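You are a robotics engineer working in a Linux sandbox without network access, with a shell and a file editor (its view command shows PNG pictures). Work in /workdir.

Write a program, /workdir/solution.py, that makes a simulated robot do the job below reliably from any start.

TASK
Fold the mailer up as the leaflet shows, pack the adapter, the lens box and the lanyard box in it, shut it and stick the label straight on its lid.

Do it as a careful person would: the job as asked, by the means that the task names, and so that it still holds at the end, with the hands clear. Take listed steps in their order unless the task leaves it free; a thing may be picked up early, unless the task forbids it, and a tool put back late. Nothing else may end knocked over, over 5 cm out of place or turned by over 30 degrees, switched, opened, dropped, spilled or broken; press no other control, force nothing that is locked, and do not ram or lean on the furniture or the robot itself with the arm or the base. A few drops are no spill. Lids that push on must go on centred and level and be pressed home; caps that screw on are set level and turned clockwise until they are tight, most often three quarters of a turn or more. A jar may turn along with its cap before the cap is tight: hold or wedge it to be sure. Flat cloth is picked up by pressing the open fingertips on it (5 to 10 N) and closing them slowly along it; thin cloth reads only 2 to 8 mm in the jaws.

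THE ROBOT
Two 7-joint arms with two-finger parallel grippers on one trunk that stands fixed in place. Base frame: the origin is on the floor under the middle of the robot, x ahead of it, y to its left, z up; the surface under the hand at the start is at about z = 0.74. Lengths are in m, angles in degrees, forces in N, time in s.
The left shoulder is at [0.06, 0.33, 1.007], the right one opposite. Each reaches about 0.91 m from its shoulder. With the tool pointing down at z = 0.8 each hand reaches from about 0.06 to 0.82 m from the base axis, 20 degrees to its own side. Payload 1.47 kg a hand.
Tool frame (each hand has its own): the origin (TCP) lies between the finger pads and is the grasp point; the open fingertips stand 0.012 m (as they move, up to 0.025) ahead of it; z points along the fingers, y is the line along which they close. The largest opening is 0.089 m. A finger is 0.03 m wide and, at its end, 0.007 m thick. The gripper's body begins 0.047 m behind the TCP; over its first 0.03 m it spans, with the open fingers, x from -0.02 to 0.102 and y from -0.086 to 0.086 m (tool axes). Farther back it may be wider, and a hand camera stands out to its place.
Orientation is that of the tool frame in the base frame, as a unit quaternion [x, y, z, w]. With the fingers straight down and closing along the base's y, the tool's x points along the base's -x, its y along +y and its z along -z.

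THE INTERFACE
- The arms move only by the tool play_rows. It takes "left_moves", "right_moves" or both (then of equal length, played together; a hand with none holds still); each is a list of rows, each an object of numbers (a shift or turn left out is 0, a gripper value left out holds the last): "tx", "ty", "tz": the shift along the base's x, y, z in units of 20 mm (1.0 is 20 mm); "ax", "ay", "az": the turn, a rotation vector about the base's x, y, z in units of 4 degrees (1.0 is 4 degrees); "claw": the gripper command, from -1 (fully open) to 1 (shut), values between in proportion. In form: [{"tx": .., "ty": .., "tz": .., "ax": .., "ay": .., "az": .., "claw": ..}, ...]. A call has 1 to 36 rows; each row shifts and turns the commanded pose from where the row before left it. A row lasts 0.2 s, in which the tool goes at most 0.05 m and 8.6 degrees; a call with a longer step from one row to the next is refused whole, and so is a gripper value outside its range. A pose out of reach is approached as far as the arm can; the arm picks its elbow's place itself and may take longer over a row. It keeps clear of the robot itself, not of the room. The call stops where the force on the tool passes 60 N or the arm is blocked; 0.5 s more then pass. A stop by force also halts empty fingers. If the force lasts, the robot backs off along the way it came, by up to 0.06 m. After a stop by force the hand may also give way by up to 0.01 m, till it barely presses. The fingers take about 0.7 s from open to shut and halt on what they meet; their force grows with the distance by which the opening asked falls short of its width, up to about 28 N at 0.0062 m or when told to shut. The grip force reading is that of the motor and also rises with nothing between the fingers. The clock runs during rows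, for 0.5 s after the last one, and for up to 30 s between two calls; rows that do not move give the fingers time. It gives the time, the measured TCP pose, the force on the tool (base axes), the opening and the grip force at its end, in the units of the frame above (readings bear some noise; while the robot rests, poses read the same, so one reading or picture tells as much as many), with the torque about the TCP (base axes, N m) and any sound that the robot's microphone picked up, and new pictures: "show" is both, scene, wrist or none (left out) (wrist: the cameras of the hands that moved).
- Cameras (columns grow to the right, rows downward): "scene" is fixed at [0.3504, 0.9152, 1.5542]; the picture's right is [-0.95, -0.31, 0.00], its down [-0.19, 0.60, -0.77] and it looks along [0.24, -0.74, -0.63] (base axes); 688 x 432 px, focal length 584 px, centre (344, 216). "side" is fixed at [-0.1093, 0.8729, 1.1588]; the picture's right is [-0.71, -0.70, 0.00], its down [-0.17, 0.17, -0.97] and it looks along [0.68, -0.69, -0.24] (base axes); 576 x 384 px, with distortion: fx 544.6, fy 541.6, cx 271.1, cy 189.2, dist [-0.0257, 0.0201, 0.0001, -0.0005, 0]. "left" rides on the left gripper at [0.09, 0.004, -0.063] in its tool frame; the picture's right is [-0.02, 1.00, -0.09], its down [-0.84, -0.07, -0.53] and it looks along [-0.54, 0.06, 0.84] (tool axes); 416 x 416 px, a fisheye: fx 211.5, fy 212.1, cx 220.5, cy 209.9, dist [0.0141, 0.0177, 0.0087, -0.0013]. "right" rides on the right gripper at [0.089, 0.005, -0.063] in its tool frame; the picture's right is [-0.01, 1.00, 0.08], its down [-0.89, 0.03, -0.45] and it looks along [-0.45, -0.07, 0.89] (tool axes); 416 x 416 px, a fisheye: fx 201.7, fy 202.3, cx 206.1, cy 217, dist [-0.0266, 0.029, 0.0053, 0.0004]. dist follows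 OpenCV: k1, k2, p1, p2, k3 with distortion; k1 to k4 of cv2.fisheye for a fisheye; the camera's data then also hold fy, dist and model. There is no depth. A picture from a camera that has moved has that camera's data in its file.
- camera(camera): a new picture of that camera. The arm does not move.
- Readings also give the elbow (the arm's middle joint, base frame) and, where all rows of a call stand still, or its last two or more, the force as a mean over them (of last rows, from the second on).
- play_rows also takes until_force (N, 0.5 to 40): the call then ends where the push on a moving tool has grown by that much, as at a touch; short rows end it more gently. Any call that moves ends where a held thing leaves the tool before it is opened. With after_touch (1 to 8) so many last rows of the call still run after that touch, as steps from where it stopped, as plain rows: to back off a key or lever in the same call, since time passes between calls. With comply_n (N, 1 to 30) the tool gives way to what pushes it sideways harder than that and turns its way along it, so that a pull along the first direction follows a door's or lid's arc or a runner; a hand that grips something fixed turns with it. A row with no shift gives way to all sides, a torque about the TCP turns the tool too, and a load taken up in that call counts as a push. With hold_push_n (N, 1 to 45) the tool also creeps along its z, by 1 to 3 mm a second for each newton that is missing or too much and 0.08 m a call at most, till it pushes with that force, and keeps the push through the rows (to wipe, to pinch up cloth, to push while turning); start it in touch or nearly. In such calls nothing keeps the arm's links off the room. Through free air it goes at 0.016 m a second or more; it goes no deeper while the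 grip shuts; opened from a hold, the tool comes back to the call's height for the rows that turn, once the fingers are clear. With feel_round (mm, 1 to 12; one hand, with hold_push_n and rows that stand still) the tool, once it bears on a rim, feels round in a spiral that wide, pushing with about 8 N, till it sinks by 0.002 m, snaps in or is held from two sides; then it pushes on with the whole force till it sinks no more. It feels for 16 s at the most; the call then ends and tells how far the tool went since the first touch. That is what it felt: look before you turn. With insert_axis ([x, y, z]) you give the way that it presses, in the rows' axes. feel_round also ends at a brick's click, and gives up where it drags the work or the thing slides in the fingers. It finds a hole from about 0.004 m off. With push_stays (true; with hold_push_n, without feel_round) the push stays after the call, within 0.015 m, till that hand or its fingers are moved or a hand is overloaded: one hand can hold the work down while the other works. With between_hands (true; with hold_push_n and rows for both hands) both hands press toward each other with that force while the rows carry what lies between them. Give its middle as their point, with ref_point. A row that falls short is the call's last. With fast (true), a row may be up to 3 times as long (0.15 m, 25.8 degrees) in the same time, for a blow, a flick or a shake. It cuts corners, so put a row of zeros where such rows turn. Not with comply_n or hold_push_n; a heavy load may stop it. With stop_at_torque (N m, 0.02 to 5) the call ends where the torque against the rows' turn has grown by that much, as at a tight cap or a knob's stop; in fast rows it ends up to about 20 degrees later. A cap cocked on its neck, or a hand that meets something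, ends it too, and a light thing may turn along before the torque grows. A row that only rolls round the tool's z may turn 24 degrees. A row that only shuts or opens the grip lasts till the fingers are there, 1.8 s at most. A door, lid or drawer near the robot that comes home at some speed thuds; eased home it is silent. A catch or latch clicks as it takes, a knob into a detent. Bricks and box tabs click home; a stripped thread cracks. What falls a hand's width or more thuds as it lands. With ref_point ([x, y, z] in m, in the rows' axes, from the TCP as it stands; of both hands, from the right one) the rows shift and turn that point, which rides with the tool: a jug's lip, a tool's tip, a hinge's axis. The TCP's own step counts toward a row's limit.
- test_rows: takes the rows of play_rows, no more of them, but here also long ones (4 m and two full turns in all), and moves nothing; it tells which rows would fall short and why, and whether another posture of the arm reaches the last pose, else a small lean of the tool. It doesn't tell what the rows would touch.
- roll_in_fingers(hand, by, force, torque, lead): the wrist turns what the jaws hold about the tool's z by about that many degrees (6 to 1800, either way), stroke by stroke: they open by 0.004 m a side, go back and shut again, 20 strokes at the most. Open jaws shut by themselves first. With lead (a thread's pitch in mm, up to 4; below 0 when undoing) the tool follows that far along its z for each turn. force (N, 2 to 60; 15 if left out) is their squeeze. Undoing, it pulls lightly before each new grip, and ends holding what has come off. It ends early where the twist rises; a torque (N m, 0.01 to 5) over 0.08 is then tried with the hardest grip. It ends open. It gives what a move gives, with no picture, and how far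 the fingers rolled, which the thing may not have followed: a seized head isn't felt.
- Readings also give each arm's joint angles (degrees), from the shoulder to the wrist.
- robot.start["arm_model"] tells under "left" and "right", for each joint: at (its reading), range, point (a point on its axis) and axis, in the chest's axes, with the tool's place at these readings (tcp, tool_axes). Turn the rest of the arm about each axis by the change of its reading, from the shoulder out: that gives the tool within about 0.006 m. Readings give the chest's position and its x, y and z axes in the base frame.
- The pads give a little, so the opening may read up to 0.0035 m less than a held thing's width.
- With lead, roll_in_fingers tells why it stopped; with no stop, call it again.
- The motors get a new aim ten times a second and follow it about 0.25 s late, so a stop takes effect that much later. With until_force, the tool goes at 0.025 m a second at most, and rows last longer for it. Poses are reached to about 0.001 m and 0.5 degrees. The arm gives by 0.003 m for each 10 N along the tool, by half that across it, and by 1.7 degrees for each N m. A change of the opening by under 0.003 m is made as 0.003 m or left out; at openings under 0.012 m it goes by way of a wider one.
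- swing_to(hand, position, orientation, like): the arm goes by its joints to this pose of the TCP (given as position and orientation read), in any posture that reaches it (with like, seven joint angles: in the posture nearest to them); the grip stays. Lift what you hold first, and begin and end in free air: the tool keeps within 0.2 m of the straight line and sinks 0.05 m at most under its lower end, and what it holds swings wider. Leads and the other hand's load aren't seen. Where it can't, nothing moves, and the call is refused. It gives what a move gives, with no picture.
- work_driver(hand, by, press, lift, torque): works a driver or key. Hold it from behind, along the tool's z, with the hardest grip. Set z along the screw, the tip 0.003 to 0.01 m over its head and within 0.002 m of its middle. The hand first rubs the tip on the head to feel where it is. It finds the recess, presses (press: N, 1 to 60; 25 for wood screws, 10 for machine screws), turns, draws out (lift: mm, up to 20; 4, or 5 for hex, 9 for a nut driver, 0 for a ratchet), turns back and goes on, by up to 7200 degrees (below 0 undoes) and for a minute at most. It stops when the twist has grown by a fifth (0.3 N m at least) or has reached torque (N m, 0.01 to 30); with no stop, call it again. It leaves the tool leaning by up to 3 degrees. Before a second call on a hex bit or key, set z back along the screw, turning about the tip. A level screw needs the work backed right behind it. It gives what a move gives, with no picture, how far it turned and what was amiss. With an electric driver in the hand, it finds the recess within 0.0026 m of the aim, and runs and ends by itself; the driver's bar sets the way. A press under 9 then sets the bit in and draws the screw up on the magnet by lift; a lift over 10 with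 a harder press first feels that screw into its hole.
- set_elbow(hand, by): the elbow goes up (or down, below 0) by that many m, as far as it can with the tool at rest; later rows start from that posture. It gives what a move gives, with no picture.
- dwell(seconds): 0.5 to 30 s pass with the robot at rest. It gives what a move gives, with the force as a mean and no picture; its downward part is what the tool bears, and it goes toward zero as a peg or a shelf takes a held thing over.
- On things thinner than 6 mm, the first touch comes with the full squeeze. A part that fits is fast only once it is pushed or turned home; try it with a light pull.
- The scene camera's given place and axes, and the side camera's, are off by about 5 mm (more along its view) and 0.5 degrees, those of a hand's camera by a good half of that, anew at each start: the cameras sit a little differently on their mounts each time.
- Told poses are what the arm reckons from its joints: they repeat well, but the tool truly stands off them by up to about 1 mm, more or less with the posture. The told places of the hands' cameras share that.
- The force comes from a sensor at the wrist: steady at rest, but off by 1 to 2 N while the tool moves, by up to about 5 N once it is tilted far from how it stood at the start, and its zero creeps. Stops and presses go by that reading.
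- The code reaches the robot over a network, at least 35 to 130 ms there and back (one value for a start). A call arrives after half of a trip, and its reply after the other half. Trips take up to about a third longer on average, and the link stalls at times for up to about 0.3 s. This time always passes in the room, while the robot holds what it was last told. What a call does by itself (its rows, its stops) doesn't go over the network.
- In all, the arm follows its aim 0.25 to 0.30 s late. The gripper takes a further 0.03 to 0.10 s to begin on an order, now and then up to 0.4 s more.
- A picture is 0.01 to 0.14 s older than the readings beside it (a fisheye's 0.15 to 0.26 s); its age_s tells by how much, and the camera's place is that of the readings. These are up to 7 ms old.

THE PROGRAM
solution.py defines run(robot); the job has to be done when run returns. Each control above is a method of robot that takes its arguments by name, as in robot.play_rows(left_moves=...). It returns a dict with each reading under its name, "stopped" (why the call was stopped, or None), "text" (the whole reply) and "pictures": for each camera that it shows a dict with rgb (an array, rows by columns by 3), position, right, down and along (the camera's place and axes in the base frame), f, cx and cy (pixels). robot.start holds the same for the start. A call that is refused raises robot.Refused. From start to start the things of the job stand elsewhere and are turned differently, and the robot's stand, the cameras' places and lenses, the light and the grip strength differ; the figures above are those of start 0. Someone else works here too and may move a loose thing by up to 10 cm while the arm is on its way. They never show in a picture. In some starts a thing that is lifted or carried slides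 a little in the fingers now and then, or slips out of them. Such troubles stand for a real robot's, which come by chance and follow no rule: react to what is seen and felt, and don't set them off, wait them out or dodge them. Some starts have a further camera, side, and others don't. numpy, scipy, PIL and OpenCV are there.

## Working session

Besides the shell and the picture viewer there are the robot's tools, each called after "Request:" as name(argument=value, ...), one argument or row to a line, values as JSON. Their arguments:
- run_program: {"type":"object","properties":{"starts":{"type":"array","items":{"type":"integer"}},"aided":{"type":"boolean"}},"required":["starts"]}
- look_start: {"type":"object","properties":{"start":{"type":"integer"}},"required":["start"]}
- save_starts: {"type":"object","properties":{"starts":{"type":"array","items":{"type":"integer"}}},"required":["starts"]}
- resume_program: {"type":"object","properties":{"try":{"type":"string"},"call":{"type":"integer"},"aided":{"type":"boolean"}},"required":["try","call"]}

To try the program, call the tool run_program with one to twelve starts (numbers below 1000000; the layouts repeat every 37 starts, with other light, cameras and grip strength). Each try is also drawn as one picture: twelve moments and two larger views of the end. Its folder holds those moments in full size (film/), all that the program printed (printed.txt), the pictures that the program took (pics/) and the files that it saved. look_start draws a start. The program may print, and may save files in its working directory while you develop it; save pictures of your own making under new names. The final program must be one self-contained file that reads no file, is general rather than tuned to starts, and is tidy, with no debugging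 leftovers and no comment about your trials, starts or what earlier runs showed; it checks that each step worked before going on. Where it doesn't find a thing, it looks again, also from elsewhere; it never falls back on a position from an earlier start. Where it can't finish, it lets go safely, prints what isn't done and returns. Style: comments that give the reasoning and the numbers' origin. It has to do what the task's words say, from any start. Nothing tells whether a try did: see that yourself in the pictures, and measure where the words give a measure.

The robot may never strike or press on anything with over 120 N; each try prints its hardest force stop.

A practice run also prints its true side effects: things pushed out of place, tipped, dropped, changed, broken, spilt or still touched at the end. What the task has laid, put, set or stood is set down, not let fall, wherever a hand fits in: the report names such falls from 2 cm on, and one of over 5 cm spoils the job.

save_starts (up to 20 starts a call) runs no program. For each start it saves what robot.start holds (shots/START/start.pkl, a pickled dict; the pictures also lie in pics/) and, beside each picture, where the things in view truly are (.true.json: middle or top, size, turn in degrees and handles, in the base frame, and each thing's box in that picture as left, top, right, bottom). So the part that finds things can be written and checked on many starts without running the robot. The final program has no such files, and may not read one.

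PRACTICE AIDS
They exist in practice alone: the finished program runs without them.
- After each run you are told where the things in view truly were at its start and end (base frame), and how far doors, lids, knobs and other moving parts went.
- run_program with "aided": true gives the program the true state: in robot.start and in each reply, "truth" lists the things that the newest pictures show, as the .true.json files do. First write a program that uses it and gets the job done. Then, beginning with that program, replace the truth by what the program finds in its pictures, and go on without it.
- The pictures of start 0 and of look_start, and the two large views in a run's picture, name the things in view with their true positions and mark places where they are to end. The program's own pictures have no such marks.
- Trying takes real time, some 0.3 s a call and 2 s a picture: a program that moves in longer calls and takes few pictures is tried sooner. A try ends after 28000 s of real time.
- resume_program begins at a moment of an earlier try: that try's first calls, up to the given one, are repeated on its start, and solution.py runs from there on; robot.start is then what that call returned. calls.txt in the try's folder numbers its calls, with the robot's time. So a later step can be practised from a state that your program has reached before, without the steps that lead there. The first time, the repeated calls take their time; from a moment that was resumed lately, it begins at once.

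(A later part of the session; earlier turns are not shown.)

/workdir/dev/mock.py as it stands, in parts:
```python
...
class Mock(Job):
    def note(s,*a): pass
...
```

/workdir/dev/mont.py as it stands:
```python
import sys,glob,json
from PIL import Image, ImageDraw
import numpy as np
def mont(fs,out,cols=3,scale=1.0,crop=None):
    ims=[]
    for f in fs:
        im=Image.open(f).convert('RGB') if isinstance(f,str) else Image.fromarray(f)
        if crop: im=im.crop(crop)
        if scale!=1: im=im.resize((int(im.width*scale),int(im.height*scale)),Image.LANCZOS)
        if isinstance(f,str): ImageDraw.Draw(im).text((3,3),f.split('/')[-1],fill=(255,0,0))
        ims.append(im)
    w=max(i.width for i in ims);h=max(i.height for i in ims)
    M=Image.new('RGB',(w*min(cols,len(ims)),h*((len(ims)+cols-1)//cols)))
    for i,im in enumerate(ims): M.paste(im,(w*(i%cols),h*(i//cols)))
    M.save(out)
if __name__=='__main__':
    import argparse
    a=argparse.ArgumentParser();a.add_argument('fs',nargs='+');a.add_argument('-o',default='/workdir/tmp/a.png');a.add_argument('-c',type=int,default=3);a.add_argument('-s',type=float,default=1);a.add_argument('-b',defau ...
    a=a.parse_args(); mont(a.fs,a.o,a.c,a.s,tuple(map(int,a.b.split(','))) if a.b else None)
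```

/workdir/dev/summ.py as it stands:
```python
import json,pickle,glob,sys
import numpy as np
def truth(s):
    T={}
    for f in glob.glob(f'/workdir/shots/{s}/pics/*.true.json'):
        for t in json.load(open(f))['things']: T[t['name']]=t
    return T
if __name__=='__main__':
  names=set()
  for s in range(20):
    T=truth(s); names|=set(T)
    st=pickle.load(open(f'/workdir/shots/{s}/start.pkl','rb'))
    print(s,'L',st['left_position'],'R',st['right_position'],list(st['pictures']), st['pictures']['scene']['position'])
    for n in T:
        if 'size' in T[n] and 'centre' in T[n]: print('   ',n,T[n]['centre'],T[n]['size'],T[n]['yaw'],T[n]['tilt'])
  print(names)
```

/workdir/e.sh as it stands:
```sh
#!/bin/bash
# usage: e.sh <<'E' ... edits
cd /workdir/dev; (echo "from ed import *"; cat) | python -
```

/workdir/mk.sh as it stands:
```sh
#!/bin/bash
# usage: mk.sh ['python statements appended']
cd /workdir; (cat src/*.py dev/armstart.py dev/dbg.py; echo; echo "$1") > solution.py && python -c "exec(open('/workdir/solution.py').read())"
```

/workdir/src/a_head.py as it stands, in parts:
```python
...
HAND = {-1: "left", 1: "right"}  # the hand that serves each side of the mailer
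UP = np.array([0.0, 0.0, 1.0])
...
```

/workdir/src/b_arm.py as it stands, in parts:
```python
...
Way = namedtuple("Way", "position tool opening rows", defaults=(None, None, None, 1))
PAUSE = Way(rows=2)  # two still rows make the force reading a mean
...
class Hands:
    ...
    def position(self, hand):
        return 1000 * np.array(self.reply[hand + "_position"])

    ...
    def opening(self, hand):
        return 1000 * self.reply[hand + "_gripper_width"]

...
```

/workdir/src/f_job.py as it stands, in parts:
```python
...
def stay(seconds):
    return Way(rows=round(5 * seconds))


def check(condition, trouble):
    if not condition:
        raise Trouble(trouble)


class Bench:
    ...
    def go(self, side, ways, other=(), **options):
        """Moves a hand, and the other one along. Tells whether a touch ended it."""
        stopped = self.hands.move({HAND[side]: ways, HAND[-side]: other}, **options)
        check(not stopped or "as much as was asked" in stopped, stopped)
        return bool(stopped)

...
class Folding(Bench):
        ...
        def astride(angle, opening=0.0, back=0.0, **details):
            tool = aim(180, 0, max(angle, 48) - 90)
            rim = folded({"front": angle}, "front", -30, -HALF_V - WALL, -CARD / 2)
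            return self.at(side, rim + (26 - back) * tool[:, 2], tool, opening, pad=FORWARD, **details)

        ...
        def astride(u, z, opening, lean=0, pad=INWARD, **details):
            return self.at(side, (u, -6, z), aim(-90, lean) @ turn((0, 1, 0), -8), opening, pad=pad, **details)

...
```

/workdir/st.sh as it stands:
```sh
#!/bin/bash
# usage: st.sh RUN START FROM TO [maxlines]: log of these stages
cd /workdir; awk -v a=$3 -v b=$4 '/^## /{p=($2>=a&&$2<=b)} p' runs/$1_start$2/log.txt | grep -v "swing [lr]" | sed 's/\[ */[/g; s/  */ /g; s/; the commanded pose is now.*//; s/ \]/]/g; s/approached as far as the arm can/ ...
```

```bash
cd /workdir && ./st.sh 086 22 5 10 | cut -c1-230
```

```text
## 5 fold the left side call 160 t=315
 164 loc l m0.70/234 mv [0 1 0] d[-0. -0.6 0.4] t0 LBE=-26 LFE=-26 LI=1(0) LO=0(0) LT=1(1) RFE=-26 F(83) B(87) lid(1) 
 168 front ear L [-76 -25 26] w0.0 [-1 1 0] R [45 -47 24] w3.2 [1 -1 7] d[-1. 0.4 0.4] t0 B=82 F=89 LBE=-26 LFE=149 RFE=-26 
 172 back ear L [-75 25 26] w0.0 [-1 0 0] R [44 -48 24] w2.9 [0 0 6] d[-2. -0.5 0.4] t0 B=74 F=88 LBE=134 LFE=83 RFE=-26 
 178 loc l m0.90/188 mv [1 -1 0] d[-0.1 -1.2 0.1] t0 B=74(74) F=88(87) lid=0(-0) RBE=-25 RFE=-26 
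ears [86, 78]
 181 under L [-194 -12 49] w0.0 [0 0 0] d[-5.1 -1. 0.1] t17 RFE=-26 RO=10 
 183 90 L [-101 -11 92] w0.0 [0 0 0] R [45 -47 24] w2.9 [0 0 8] d[0.9 -1.3 0.1] t0 LBE=89 LFE=89 LO=90 RFE=-26 
 186 loc l m0.86/205 mv [-1 1 0] d[-0.3 -0.2 0.1] t0 B=73(73) F=88(87) LI=1(-0) LT=1(1) lid=-0(-1) RFE=-26 LO(42) 
 190 loc l m0.88/233 mv [0 0 0] d[-0.1 0.1 -0.3] t0 F=87(86) LI=1(-1) LT=1(2) lid=-0(-1) RFE=-26 B(74) LO(41) 
 195 on R [73 56 35] w2.9 [-1 2 8] d[-1.1 0. 0.7] t1 RFE=-26 
 197 upright R [73 48 36] w3.2 [-1 1 8] d[-1.1 0. 0.7] t1 B=87 RFE=-26 
 199 loc l m0.84/207 mv [2 -1 0] d[1. -0.7 0.3] t1 B=87(87) lid=-0(-1) RFE=-26 F(85) LO(22) 
 202 back ear L [-77 28 39] w0.0 [-7 -2 2] R [73 48 36] w2.9 [2 1 8] d[-2. -1.7 0.3] t3 LBE=147 LO=42 
 208 loc l m0.86/207 mv [1 -1 0] d[0.3 -1.4 0.4] t0 RFE=-26 LO(30) 
 211 45 L [-79 -5 54] w51.6 [-1 0 2] R [73 47 36] w3.2 [-1 0 10] d[-0.7 -0.4 -0.6] t0 LBE=90 LFE=90 LI=12 LO=90 LT=98 
rolled 8677.79
 215 130 L [-78 -6 36] w47.3 [0 1 3] R [74 47 36] w3.2 [2 0 6] d[0.3 -1.4 -0.6] t0 LBE=90 LFE=90 LI=39 LO=90 LT=99 
 217 shut L [-86 -6 30] w16.5 [-3 -6 21] R [74 46 36] w3.2 [0 1 8] d[0.3 -1.4 -0.6] t0 LBE=92 LFE=92 LI=91 LO=90 LT=77 
 219 seat L [-86 -6 30] w16.5 [-13 -19 46] R [74 47 36] w3.2 [0 2 6] d[0.3 -1.4 -0.6] t0 LBE=95 LFE=93 LI=92 LO=91 LT=76 
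 221 home L [-109 -7 119] w0.0 [0 0 0] R [72 48 36] w2.9 [-1 0 9] d[1.3 -0.4 0.4] t0 LT=56 RFE=-26 
TROUBLE Trouble("the side wall's tab has not clicked home")
 222 fail L [-109 -7 119] w0.0 [0 0 0] R [72 48 36] w2.9 [-1 0 9] d[1.3 -0.4 0.4] t0 LT=56 RFE=-26 
 223 fail R [72 48 36] w2.9 [-1 0 9] d[1.3 -0.4 0.4] t0 LT=56 RFE=-26 
 237 loc l m0.85/265 mv [-2 -2 0] d[0.9 -0.8 0.3] t0 LI=51(70) LO=51(50) LT=56(32) RFE=-26 F(85) B(86) lid(-0) 
 241 loc l m0.91/234 mv [0 -2 0] d[-0.1 -1. 0.3] t0 B=86(85) F=87(86) LI=51(73) LT=56(32) lid=-0(0) RFE=-26 LO(49) 
 247 on R [77 49 36] w3.2 [0 -1 5] d[-0.1 -1. 0.3] t0 LT=56 RFE=-26 
 249 upright R [76 48 35] w3.2 [0 0 5] d[-0.1 -1. 0.3] t0 LT=56 RFE=-26 
 251 loc l m0.87/230 mv [0 0 -1] d[-0.1 -0.8 -0.4] t0 B=87(86) LT=56 lid=-0(0) RFE=-26 F(86) LO(49) 
 254 45 L [-69 -6 48] w51.9 [-1 0 -1] R [76 48 36] w2.9 [1 0 5] d[-1.1 -0.8 -0.4] t1 LBE=90 LFE=90 LO=90 LT=59 
```

```bash
cd /workdir && ./e.sh <<'E'
sub('f','''        self.go(side, [astride(70, 17, 33, -14), astride(79, 14, 19, -9), astride(87.5, 18, 6, -2), PAUSE], stride=5); self.note('shut', side)
''','''        self.go(side, [astride(63, 23, 40, -14), PAUSE], stride=5); self.note('a', side)
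        self.go(side, [astride(70, 17, 33, -14), PAUSE], stride=5); self.note('b', side)
        self.go(side, [astride(74.5, 15.5, 26, -12), PAUSE], stride=5); self.note('c', side)
        self.go(side, [astride(79, 14, 19, -9), PAUSE], stride=5); self.note('d', side)
        self.go(side, [astride(87.5, 18, 6, -2), PAUSE], stride=5); self.note('shut', side)
        if self.hands.opening(HAND[side]) > 11:
            self.go(side, [Way(self.hands.position(HAND[side]) + 2 * UP, rows=3), Way(opening=0), stay(1)]); self.note('eased', side)
''')
E
./mk.sh 'FIRST=5;LAST=5;LOAD="/workdir/runs/080_start22/state5.pkl"'
```

```text
(no output)
```

Request:
resume_program(
  try="080_start22",
  call=160,
  aided=true,
)

```text
start 22: the program ran to its end; ended at 419 s after 65 calls; force stops 0; side effects: none; picture: runs/087_start22/film.png
truly, at the start (base frame, m): mailer middle [0.606, -0.177, 0.735], turned -57.0 degrees; adapter middle [0.707, 0.088, 0.751], turned -122.0 degrees; mailer inside top [0.61, -0.175, 0.736], turned -57.0 degrees; lens box middle [0.774, 0.119, 0.748], turned -48.0 degrees; lanyard box middle [0.855, 0.114, 0.746], turned 7.0 degrees; label middle [0.545, -0.553, 0.809], turned -118.0 degrees; mailer front wall middle [0.543, -0.218, 0.735], turned to 0.0 degrees (shut 90.0, open 0.0); mailer right front ear middle [0.604, -0.309, 0.735], turned to -0.0 degrees (shut 90.0, open 0.0); mailer left front ear middle [0.484, -0.125, 0.735], turned to -0.0 degrees (shut 90.0, open 0.0); mailer left inner wall middle [0.505, -0.021, 0.735], turned to -0.0 degrees (shut 90.0, open 0.0); mailer left wall top middle [0.522, -0.047, 0.735], turned to -0.0 degrees (shut 90.0, open 0.0); mailer right outer wall middle [0.673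, -0.28, 0.735], turned to -0.0 degrees (shut 90.0, open 0.0); mailer left outer wall middle [0.539, -0.074, 0.735], turned to -0.0 degrees (shut 90.0, open 0.0); mailer right wall top middle [0.691, -0.307, 0.735], turned to -0.0 degrees (shut 90.0, open 0.0); mailer right inner wall middle [0.708, -0.333, 0.735], turned to -0.0 degrees (shut 90.0, open 0.0); mailer left back ear middle [0.608, -0.044, 0.735], turned to 0.0 degrees (shut 90.0, open 0.0)
truly, at the end (base frame, m): mailer middle [0.555, -0.107, 0.735], turned -91.0 degrees; adapter middle [0.707, 0.088, 0.751], turned -122.0 degrees; mailer inside top [0.559, -0.107, 0.736], turned -91.0 degrees; lens box middle [0.774, 0.119, 0.748], turned -48.0 degrees; lanyard box middle [0.855, 0.114, 0.746], turned 7.0 degrees; label middle [0.545, -0.553, 0.809], turned -118.0 degrees; mailer right lid wing middle [0.604, -0.211, 0.837], turned to -1.4 degrees (shut 90.0, open 0.0); mailer right back ear middle [0.604, -0.218, 0.762], turned to -9.2 degrees (shut 90.0, open 0.0); mailer right inner wall middle [0.552, -0.294, 0.737], turned to 1.2 degrees (shut 90.0, open 0.0); mailer right wall top middle [0.552, -0.262, 0.736], turned to 1.1 degrees (shut 90.0, open 0.0); mailer right outer wall middle [0.553, -0.23, 0.735], turned to 0.8 degrees (shut 90.0, open 0.0); mailer left lid wing middle [0.607, -0.005, 0.837], turned to 0.1 degrees (shut 90.0, open 0.0); mailer right front ear middle [0.497, -0.214, 0.762], turned to -25.8 degrees (shut 90.0, open 0.0); mailer left wall top middle [0.557, -0.017, 0.793], turned to 94.8 degrees (shut 90.0, open 0.0); mailer left outer wall middle [0.557, -0.014, 0.764], turned to 89.5 degrees (shut 90.0, open 0.0); mailer lid middle [0.606, -0.108, 0.838], turned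 to -0.2 degrees (shut 90.0, open 0.0)
truly, parts that move: mailer front wall turns from 90 (shut) to 0 (open) degrees: 0 at the start, 0 to 89.7 on the way, 88.5 at the end; mailer right front ear turns from 90 (shut) to 0 (open) degrees: -0 at the start, -25.9 to -0 on the way, -25.8 at the end; mailer left front ear turns from 90 (shut) to 0 (open) degrees: -0 at the start, -25.9 to 150.4 on the way, 90 at the end; mailer left inner wall turns from 90 (shut) to 0 (open) degrees: -0 at the start, -0 to 106.9 on the way, 99.8 at the end; mailer left wall top turns from 90 (shut) to 0 (open) degrees: -0 at the start, -0 to 99.1 on the way, 94.8 at the end; mailer right outer wall turns from 90 (shut) to 0 (open) degrees: -0 at the start, -0 to 10.4 on the way, 0.8 at the end; mailer left outer wall turns from 90 (shut) to 0 (open) degrees: -0 at the start, -0 to 90.5 on the way, 89.5 at the end; mailer right wall top turns from 90 (shut) to 0 (open) degrees: -0 at the start, -0.3 to 3.6 on the way, 1.1 at the end
```

```bash
cd /workdir && ./st.sh 087 22 5 5 200| grep -A14 ' 130 ' | cut -c1-170 | head -40
```

```text
 206 130 L [-79 -6 36] w46.7 [0 1 2] R [74 48 35] w2.9 [0 1 5] d[-0.2 0.1 -0.4] t0 LBE=90 LFE=90 LI=39 LO=90 LT=99 
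 208 a L [-81 -5 31] w41.2 [-1 0 6] R [75 48 35] w2.9 [-1 0 8] d[-0.2 0.1 -0.4] t0 LBE=90 LFE=90 LO=90 LT=99 
 [209] STOP stopped in row 4 (left hand): the held thing left the tool
 211 b L [-86 -4 24] w33.9 [0 0 4] R [75 48 35] w2.9 [-1 -3 7] d[-0.2 0.1 -0.4] t0 LBE=90 LFE=90 LO=90 LT=99 
 213 c L [-86 -4 23] w30.7 [-2 -1 8] R [75 48 35] w3.2 [-1 -2 7] d[-0.2 0.1 -0.4] t0 LBE=90 LFE=90 LI=74 LO=90 LT=88 
 215 d L [-88 -5 23] w24.4 [-4 -3 13] R [75 47 35] w3.2 [-1 -2 7] d[-0.2 -0.9 -0.4] t0 LBE=94 LFE=93 LI=91 LO=90 LT=77 
 217 shut L [-90 -4 23] w9.6 [-1 0 6] R [75 47 35] w3.2 [-1 -3 7] d[-0.2 -0.9 -0.4] t0 LBE=90 LFE=90 LI=107 LO=90 LT=73 
 [218] play_rows: ['heard: click']
 219 seat L [-90 -3 20] w9.6 [-9 -10 27] R [75 47 35] w3.2 [-1 -2 6] d[-0.2 -0.9 -0.4] t0 LBE=90 LFE=90 LI=100 LO=90 LT=80 
 221 home L [-111 -7 120] w0.0 [0 0 0] R [75 48 35] w3.2 [0 -1 6] d[-0.2 -0.9 -0.4] t0 LT=95 RFE=-26 
DONE 419.1 239.81
```

```bash
cd /workdir && ./e.sh <<'E'
sub('f','''        self.go(side, [astride(57, 30, 46, -14)], stride=12); self.note('130', side)
        self.go(side, [astride(63, 23, 40, -14), PAUSE], stride=5); self.note('a', side)
        self.go(side, [astride(70, 17, 33, -14), PAUSE], stride=5); self.note('b', side)
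        self.go(side, [astride(74.5, 15.5, 26, -12), PAUSE], stride=5); self.note('c', side)
        self.go(side, [astride(79, 14, 19, -9), PAUSE], stride=5); self.note('d', side)
        self.go(side, [astride(87.5, 18, 6, -2), PAUSE], stride=5); self.note('shut', side)
        if self.hands.opening(HAND[side]) > 11:
            self.go(side, [Way(self.hands.position(HAND[side]) + 2 * UP, rows=3), Way(opening=0), stay(1)]); self.note('eased', side)
''','''        # The pads stick once the tab scrapes on the base, so they are low down before that.
        self.go(side, [astride(57, 30, 46, -14), astride(63, 16, 42, -12, rows=3), PAUSE], stride=12); self.note('low', side)
        self.go(side, [astride(72, 14, 30, -10), astride(87.5, 17, 6, -2), PAUSE], stride=5); self.note('shut', side)
        check(self.hands.opening(HAND[side]) < 12, "the inner wall does not come against the outer one")
''')
E
./mk.sh 'FIRST=5;LAST=6;LOAD="/workdir/runs/080_start22/state5.pkl"'; cat src/e_plan.py | sed -n 1,137p | grep -n "free_spot" -A22; ./st.sh 086 22 7 10 200 | grep -v swing | cut -c1-200
```

```text
89:    def free_spot(self, mailer):
90-        """A clear place on the table to the mailer's left, away from its wing, in easy reach."""
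91-        spot, reach = np.zeros((1, 3)), np.hypot(self.x - self.shoulders[-1][0], self.y - self.shoulders[-1][1])
92-        u, v, _ = np.moveaxis(mailer.local(np.stack([self.x, self.y, 0 * self.x], axis=-1)), -1, 0)
93-        cost = (lack(self.room(self.low, spot), 50) + lack(self.room(self.tall, spot), 120) + lack(-u, 190)
94-                + lack(np.hypot(u + 131, v - HALF_V), 125) + lack(self.room(self.table, spot), 40)
95-                + ((reach - 560) / 40) ** 2)
96-        return self.frame(np.argmin(cost), mailer.origin[2]).origin
97-
98-    def _strain(self, pinch):
99-        """What it costs to hold the blank so at each pose."""
100-        u, outward = pinch.wall * PINCH_U, cos(pinch.camera)
101-        back = self._to_shoulder(pinch.side, u, 0)
102-        reach = np.hypot(*back)
103-        # The wrist's last joint meets its stops when the camera points at the shoulder.
104-        off_stop = np.abs(wrap(self.yaw + pinch.camera - heading(*back)))
105-        hand = np.vstack([area(u - 25, u + 25, -86, 86), [(u + 110 * outward, 0, 0)]])
106-        return (lack(2 * (REACH - reach), 36) + lack(reach, 280) + lack(3 * off_stop, 75)
107-                + lack(self.room(self.tall, hand), 20) + lack(self.room(self.low, area(u - 15, u + 15, -52, 52)), 15))
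108-
109-    def next_carry(self, frame):
110-        """The pinch and the poses of the first leg of the cheapest way to the
111-        work place, or None once the blank lies there. The graph has a layer of
## 7 pack the lens box call 347 t=643
 359 gripped lens box seen 44.1 g7.5 L [-234 213 12] w43.2 [0 0 0] d[-0.5 -0.8 0.2] t0 
 364 set L [-243 54 17] w43.2 [-1 0 0] d[-0.5 -0.8 0.2] t0 
 377 gripped lens box seen 45.8 g5.2 L [-246 48 10] w44.1 [-1 -1 2] d[-0.5 -0.8 0.2] t0 
 383 loc r m0.94/223 mv [0 0 0] d[-0.8 -0.8 0.1] t0 F(88) B(88) lid(0) 
 385 over L [34 -6 88] w44.1 [0 0 0] d[-0.8 -0.8 0.1] t0 len[34 -12 96]y-1t10
 387 set L [35 2 12] w43.5 [0 0 1] d[-0.8 -0.8 0.1] t0 len[35 -4 19]y-1t8
 393 loc r m0.94/221 mv [0 0 0] d[-0.7 -0.8 0.1] t0 F(88) B(88) lid(1) len[35 -5 14]y1t0
in box 1.07 [38.1 -5.4 25.3]
## 8 pack the lanyard box call 393 t=715
 405 gripped lanyard box seen 58.8 g7.8 L [-232 296 17] w57.7 [0 0 0] d[-0.7 -0.8 0.1] t0 len[35 -5 14]y1t0
 410 set L [-244 55 22] w57.7 [0 0 0] d[-0.7 -0.8 0.1] t0 len[35 -5 14]y1t0
 424 gripped lanyard box seen 36.1 g14.6 L [-243 52 13] w37.7 [0 2 4] d[-0.7 -0.8 0.1] t0 len[35 -5 14]y1t0
 431 loc r m0.94/218 mv [0 0 0] d[-0.6 -0.8 0.1] t0 F(88) B(88) lid(1) len[35 -5 14]y1t0
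 433 over L [-38 -5 87] w37.7 [0 0 0] d[-0.6 -0.8 0.1] t0 len[35 -5 14]y1t0 lan[-38 -7 89]y1t20
 435 set L [-38 2 16] w37.7 [0 0 0] d[-0.6 -0.8 0.1] t0 len[35 -5 14]y1t0 lan[-38 1 18]y1t20
 441 loc r m0.96/219 mv [0 0 0] d[-0.7 -0.8 0.1] t0 F(88) B(88) lid(0) len[35 -5 14]y1t0 lan[-42 1 13]y2t0
in box 0.87 [-39.8 1.7 20.8]
## 9 make room for the adapter call 441 t=801
 455 loc r m0.96/219 mv [0 0 0] d[-0.7 -0.8 0.1] t0 F(88) B(88) lid(0) len[35 -5 14]y1t0 lan[-42 1 13]y2t0
 457 held R [81 -3 72] w0.0 [-1 -2 8] d[0.3 -0.7 -0.9] t0 len[36 -5 14]y0t0 lan[-41 1 13]y1t0
 459 loc r m0.80/154 mv [0 2 1] d[0.3 1.3 -0.3] t0 B=89(90) F=89(86) lid=-0(-2) len[36 -5 14]y0t0 lan[-41 1 13]y1t0
 463 spread L [-3 4 42] w38.3 [0 0 0] R [81 -3 72] w0.0 [0 -2 9] d[0.3 1.3 -0.3] t0 len[55 -6 14]y-4t0 lan[-49 2 13]y-1t0
 limits LJ7=168
## 10 pack the adapter call 464 t=849
 476 gripped adapter seen 39.0 g18.2 L [-197 150 15] w40.0 [0 1 1] R [81 -3 72] w0.0 [-1 -1 8] d[0.3 1.3 -0.3] t0 len[55 -6 14]y-4t0 lan[-49 2 13]y0t0
 482 loc r m0.78/154 mv [0 0 0] d[0.3 1.8 -0.2] t0 B=90(90) F=90(86) lid=-0(-3) len[55 -6 14]y-4t0 lan[-49 2 13]y0t0
 484 over L [-3 -3 87] w40.0 [0 0 -1] R [81 -3 72] w0.0 [0 -1 9] d[0.3 1.8 -0.2] t0 len[55 -6 14]y-4t0 lan[-49 2 13]y0t0 ada[-3 -3 90]y0t0
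 486 set L [-3 5 15] w40.0 [0 1 0] d[0.3 1.8 -0.2] t0 len[55 -6 14]y-4t0 lan[-49 2 12]y0t0 ada[-2 5 18]y0t0
 491 loc r m0.79/153 mv [0 0 0] d[0.4 1.7 -0.2] t0 B=90(90) F=90(86) lid=-0(-3) len[56 -6 14]y-4t0 lan[-50 2 13]y0t0 ada[-2 5 18]y0t0
in box 0.87 [-2.4 1.9 29.8]
 limits LJ7=169
```

Request:
resume_program(
  try="080_start22",
  call=160,
  aided=true,
)

```text
start 22: the program ran to its end; ended at 498 s after 103 calls; force stops 0; side effects: none; picture: runs/088_start22/film.png
truly, at the start (base frame, m): mailer middle [0.606, -0.177, 0.735], turned -57.0 degrees; adapter middle [0.707, 0.088, 0.751], turned -122.0 degrees; mailer inside top [0.61, -0.175, 0.736], turned -57.0 degrees; lens box middle [0.774, 0.119, 0.748], turned -48.0 degrees; lanyard box middle [0.855, 0.114, 0.746], turned 7.0 degrees; label middle [0.545, -0.553, 0.809], turned -118.0 degrees; mailer front wall middle [0.543, -0.218, 0.735], turned to 0.0 degrees (shut 90.0, open 0.0); mailer right front ear middle [0.604, -0.309, 0.735], turned to -0.0 degrees (shut 90.0, open 0.0); mailer left front ear middle [0.484, -0.125, 0.735], turned to -0.0 degrees (shut 90.0, open 0.0); mailer left inner wall middle [0.505, -0.021, 0.735], turned to -0.0 degrees (shut 90.0, open 0.0); mailer left wall top middle [0.522, -0.047, 0.735], turned to -0.0 degrees (shut 90.0, open 0.0); mailer right outer wall middle [0.673, -0.28, 0.735], turned to -0.0 degrees (shut 90.0, open 0.0); mailer left outer wall middle [0.539, -0.074, 0.735], turned to -0.0 degrees (shut 90.0, open 0.0); mailer right wall top middle [0.691, -0.307, 0.735], turned to -0.0 degrees (shut 90.0, open 0.0); mailer right inner wall middle [0.708, -0.333, 0.735], turned to -0.0 degrees (shut 90.0, open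 0.0); mailer left back ear middle [0.608, -0.044, 0.735], turned to 0.0 degrees (shut 90.0, open 0.0)
truly, at the end (base frame, m): mailer middle [0.557, -0.105, 0.735], turned -91.0 degrees; adapter middle [0.707, 0.088, 0.751], turned -122.0 degrees; mailer inside top [0.561, -0.106, 0.736], turned -91.0 degrees; lens box middle [0.774, 0.119, 0.748], turned -48.0 degrees; lanyard box middle [0.855, 0.114, 0.746], turned 7.0 degrees; label middle [0.545, -0.553, 0.809], turned -118.0 degrees; mailer right lid wing middle [0.603, -0.209, 0.837], turned to -1.4 degrees (shut 90.0, open 0.0); mailer right wall top middle [0.555, -0.196, 0.793], turned to 94.9 degrees (shut 90.0, open 0.0); mailer left lid wing middle [0.607, -0.004, 0.837], turned to 0.1 degrees (shut 90.0, open 0.0); mailer left wall top middle [0.559, -0.015, 0.793], turned to 94.3 degrees (shut 90.0, open 0.0); mailer right outer wall middle [0.555, -0.199, 0.764], turned to 89.5 degrees (shut 90.0, open 0.0); mailer left front ear middle [0.532, -0.015, 0.763], turned to 89.4 degrees (shut 90.0, open 0.0); mailer right inner wall middle [0.555, -0.192, 0.764], turned to 84.4 degrees (shut 90.0, open 0.0); mailer right front ear middle [0.528, -0.195, 0.763], turned to 89.4 degrees (shut 90.0, open 0.0); mailer right back ear middle [0.582, -0.196, 0.762], turned to 89.4 degrees (shut 90.0, open 0.0); mailer left outer wall middle [0.559, -0.012, 0.764], turned to 89.5 degrees (shut 90.0, open 0.0)
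truly, parts that move: mailer front wall turns from 90 (shut) to 0 (open) degrees: 0 at the start, 0 to 89.5 on the way, 89 at the end; mailer right front ear turns from 90 (shut) to 0 (open) degrees: -0 at the start, -25.9 to 156.6 on the way, 89.4 at the end; mailer left front ear turns from 90 (shut) to 0 (open) degrees: -0 at the start, -25.9 to 149.1 on the way, 89.4 at the end; mailer left inner wall turns from 90 (shut) to 0 (open) degrees: -0 at the start, -0 to 111 on the way, 84.9 at the end; mailer left wall top turns from 90 (shut) to 0 (open) degrees: -0 at the start, -0 to 98.5 on the way, 94.3 at the end; mailer right outer wall turns from 90 (shut) to 0 (open) degrees: -0 at the start, -0 to 90.4 on the way, 89.5 at the end; mailer left outer wall turns from 90 (shut) to 0 (open) degrees: -0 at the start, -0 to 90.4 on the way, 89.5 at the end; mailer right wall top turns from 90 (shut) to 0 (open) degrees: -0 at the start, -0.3 to 99 on the way, 94.9 at the end
```

```bash
cd /workdir && ./st.sh 088 22 5 6 200| grep -A7 ' low ' | cut -c1-170 | head -40
```

```text
 206 low L [-82 -7 20] w42.0 [0 0 1] R [73 48 36] w2.9 [-1 -1 10] d[0.1 -0.7 0.3] t0 LBE=90 LFE=90 LO=90 LT=98 
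 208 shut L [-90 -6 20] w9.9 [-2 1 4] R [74 48 36] w2.9 [0 0 10] d[0.1 -1.7 0.3] t0 LBE=90 LFE=90 LI=111 LO=90 LT=69 
 210 seat L [-90 -6 20] w9.6 [-11 -10 28] R [74 48 36] w2.9 [-1 1 9] d[0.1 -1.7 0.3] t0 LBE=90 LFE=90 LI=111 LO=90 LT=69 
 [211] play_rows: ['heard: click']
 212 home L [-108 -7 119] w0.0 [0 0 0] R [74 49 36] w2.9 [0 0 9] d[0.1 -0.7 0.3] t0 LT=95 RFE=-26 
## 6 fold the right side call 216 t=412
 222 loc r m0.73/149 mv [0 2 -1] d[0. 0.1 -0.4] t0 RFE=-26 RI=1(1) RO=1(2) RT=1(2) F(87) B(86) lid(1) 
 226 front ear L [-45 -47 24] w3.2 [-1 -2 8] R [72 -25 25] w0.0 [0 1 0] d[-1. 0.1 0.6] t0 RFE=157 
--
 251 low L [-45 -47 24] w2.9 [-1 -1 7] R [82 -7 20] w41.5 [-1 0 0] d[-1.1 -0.5 -0.4] t0 RBE=90 RFE=90 RO=90 RT=99 
 253 shut L [-45 -47 24] w2.9 [2 0 7] R [90 -6 20] w9.6 [0 -1 8] d[-0.1 -0.4 -0.4] t0 RBE=90 RFE=90 RI=110 RO=90 RT=70 
 [254] play_rows: ['heard: click']
 255 seat L [-44 -47 24] w3.2 [1 0 6] R [89 -4 16] w9.6 [3 -9 25] d[-0.1 -0.4 -0.4] t0 RBE=90 RFE=90 RI=99 RO=90 RT=81 
 257 home L [-44 -47 24] w2.9 [0 0 5] R [110 -7 120] w0.0 [0 0 0] d[0.9 -0.4 -0.4] t0 RO=90 RT=95 
 limits RJ7=175
 pose [556.6 -105.9 732.9] -91.38
DONE 498.1 419.12
```

```bash
cd /workdir; cat dev/off.py | head -60; sed -n 1,88p src/e_plan.py
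```

```text
"offline helpers"
import sys,glob,pickle,json,time; sys.path.insert(0,'/workdir/dev')
for f in sorted(glob.glob('/workdir/src/*.py')): exec(compile(open(f).read(),f,'exec'))
exec(open('/workdir/dev/armstart.py').read())
from mont import mont
from summ import truth
np.set_printoptions(precision=1,suppress=True,linewidth=200)
def fake_hands(reply):
    H=Hands.__new__(Hands); H.reply=reply; return H
def mkview(s,mount=None):
    return View(s['picture'],s['hand'],np.zeros(6) if mount is None else mount,fake_hands(s['reply']).balls(s['hand']))
def overlay(view,tint,shape=None,values=None,sc=2):
    im=np.uint8(np.clip(view.colours*190,0,255)); im[view.known==0]//=2
    im=cv2.resize(im,None,fx=sc,fy=sc,interpolation=cv2.INTER_CUBIC)
    m=np.uint8(cv2.resize(view.mask(tint),None,fx=sc,fy=sc)>0.5); im[cv2.morphologyEx(m,cv2.MORPH_GRADIENT,square(2))>0]=(0,255,255)
    if shape:
        n,no,px,g=view.edges(tint,shape(values,view),2)
        for p,gg in zip(px,g): cv2.circle(im,tuple(np.int32((p+0.5)*sc)),1,(0,0,255) if abs(gg)<1.5 else (255,0,0),-1)
    return im
def tv(t,z): return dict(x=1000*t['centre'][0],y=1000*t['centre'][1],z=z,yaw=t['yaw'])
def err(f,t,period=360): return ("none",) if f.values is None else ( np.array([f.values[k]-t[k] if k!='yaw' else wrap(f.values[k]-t[k],period) for k in t]),round(float(f.match),2))
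def load(run,start): return pickle.load(open(f'/workdir/runs/{run:03d}_start{start}/shots.pkl','rb'))
def state(run,start,n): return pickle.load(open(f'/workdir/runs/{run:03d}_start{start}/state{n}.pkl','rb'))
def V(s): return mkview(s,s['mount'].copy())
def show(ims,cols=3): mont(ims,'/workdir/tmp/a.png',cols)
ARMS={h:Arm(ARM_START,h) for h in HANDS}
np.set_printoptions(legacy='1.25')

def getplan(d):
    P=Floorplan.__new__(Floorplan); P.__dict__.update(d['plan']); return P
def planpic(P,frames=()):
    im=np.full(P.low.shape+(3,),255,np.uint8); im[P.table>0]=220; im[P.low<0]=120; im[P.tall<0]=(0,120,0)
    for F,c in zip(frames,((255,0,0),(0,0,255),(255,0,255))):
        for p in PANELS.values(): cv2.polylines(im,[np.int32((F.point(p.outline)[:,:2]-P.CORNER)/3)[:,::-1].copy()],True,c)
    return np.ascontiguousarray(im[::-1,::-1][:320])


# ---------------------------------------------------------------- finding room

def area(u_from, u_to, v_from, v_to):
    return dotted([(u_from, v_from, 0), (u_to, v_from, 0), (u_to, v_to, 0), (u_from, v_to, 0)], 25)


def lack(room, wanted):
    """A cost that rises as the room falls short of what is wanted."""
    return (np.maximum(wanted - room, 0) / 10) ** 2


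REACH = 700.0  # from a shoulder to the wrist, with some bend left in the elbow
PINCH_U = 203.0  # here an inner side wall is narrow enough for the open jaws
BLANK = np.vstack([dotted(panel.outline, 40) for panel in PANELS.values()])
BASE = area(-HALF_U, HALF_U, -HALF_V, HALF_V)
# What the card and the hands sweep, in the mailer's frame: first within the
# height of the tray's things, then within that of the feeder; last, how far out
# the wrists go (side, u, v). There is not always room for all at once, so the mailer may
# shift once its left side wall is off the table.
FLAT_WORK = (np.vstack([BLANK, area(-165, -90, -105, 265), area(-218, 218, -52, 52)]),
             np.vstack([area(-300, -100, -120, 205), area(-220, -60, 205, 255), area(90, 235, -100, 90)]),
             [(-1, -305, 195), (1, 115, 25)])
BOX_WORK = (np.vstack([area(-165, 220, -55, 55), area(-150, 165, -105, 105)]),
            np.vstack([area(-250, 285, -115, 115), area(-130, 200, 115, 170)]),
            [(-1, 0, 0), (-1, -400, 100), (1, 245, 145), (1, 400, 100)])

# A hand that pinches the blank's wall on one side, its camera toward a heading.
Pinch = namedtuple("Pinch", "side wall camera")


class Floorplan:
    """Chooses where the mailer is worked on, and how the blank gets there."""

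    CELL, CORNER, CELLS = 3, vec(0, -750), (400, 500)
    X, Y, YAW = np.arange(390, 750, 15), np.arange(-330, 540, 15), np.arange(-180, 180, 7.5)

    def __init__(self, tray, tall, table, shoulders):
        """`tray` and `table` are points that span them; `tall` is a list of such."""
        self.shoulders = shoulders
        self.tall = self._distances(tall)
        self.low = np.minimum(self.tall, self._distances([tray]))
        self.table = -self._distances([table])
        self.x, self.y, self.yaw = np.meshgrid(self.X, self.Y, self.YAW, indexing="ij")

    def _distances(self, things):
        """Each cell's distance from the things' hulls, below 0 within them."""
        taken = np.zeros(self.CELLS, np.uint8)
        for points in things:
            cells = np.int32(np.round((points[:, :2] - self.CORNER) / self.CELL))
            cv2.fillConvexPoly(taken, cv2.convexHull(cells[:, ::-1].copy()), 1)
        return self.CELL * (ndimage.distance_transform_edt(1 - taken) - ndimage.distance_transform_edt(taken))

    def room(self, distances, points):
        """For each pose of the mailer, the least distance at these points of it."""
        least = np.zeros(self.x.shape)
        for index, yaw in enumerate(self.YAW):
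            turned = (points @ turn(UP, yaw).T)[:, :2] - self.CORNER
            rows, columns = (np.clip(np.int32((turned[:, [axis]] + line) / self.CELL + 0.5), 0, self.CELLS[axis] - 1)
                             for axis, line in enumerate((self.X, self.Y)))
            least[..., index] = distances[rows[:, :, None], columns[:, None]].min(axis=0)
        return least

    def _to_shoulder(self, side, u, v):
        """For each pose, the level way from this point of the mailer to a shoulder."""
        return self.shoulders[side][:2, None, None, None] - (self.x + u * cos(self.yaw) - v * sin(self.yaw),
                                                             self.y + u * sin(self.yaw) + v * cos(self.yaw))

    def work_cost(self, swept):
        """Both arms work at ease on a mailer that faces them half a metre ahead."""
        unease = ((self.x - 505) / 60) ** 2 + (self.y / 80) ** 2 + (wrap(self.yaw + 90) / 15) ** 2
        for wrist in swept[2]:
            unease += lack(REACH - np.hypot(*self._to_shoulder(*wrist)), 0)
        return (unease + unease**2 / 2 + 3 * lack(self.room(self.low, swept[0]), 12)
                + 3 * lack(self.room(self.tall, swept[1]), 12) + lack(self.room(self.table, BASE), 25))

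    def frame(self, node, z):
        return Frame((self.x.flat[node], self.y.flat[node], z), self.yaw.flat[node])

    def distance(self, frame):
        """Each pose's distance from this one; a degree moves the blank's ends by 3 mm."""
        return np.linalg.norm([self.x - frame.origin[0], self.y - frame.origin[1],
                               3 * wrap(self.yaw - frame.yaw)], axis=0)

    def box_place(self, frame):
        return self.frame(np.argmin(self.work_cost(BOX_WORK) + self.distance(frame) / 40), frame.origin[2])
```

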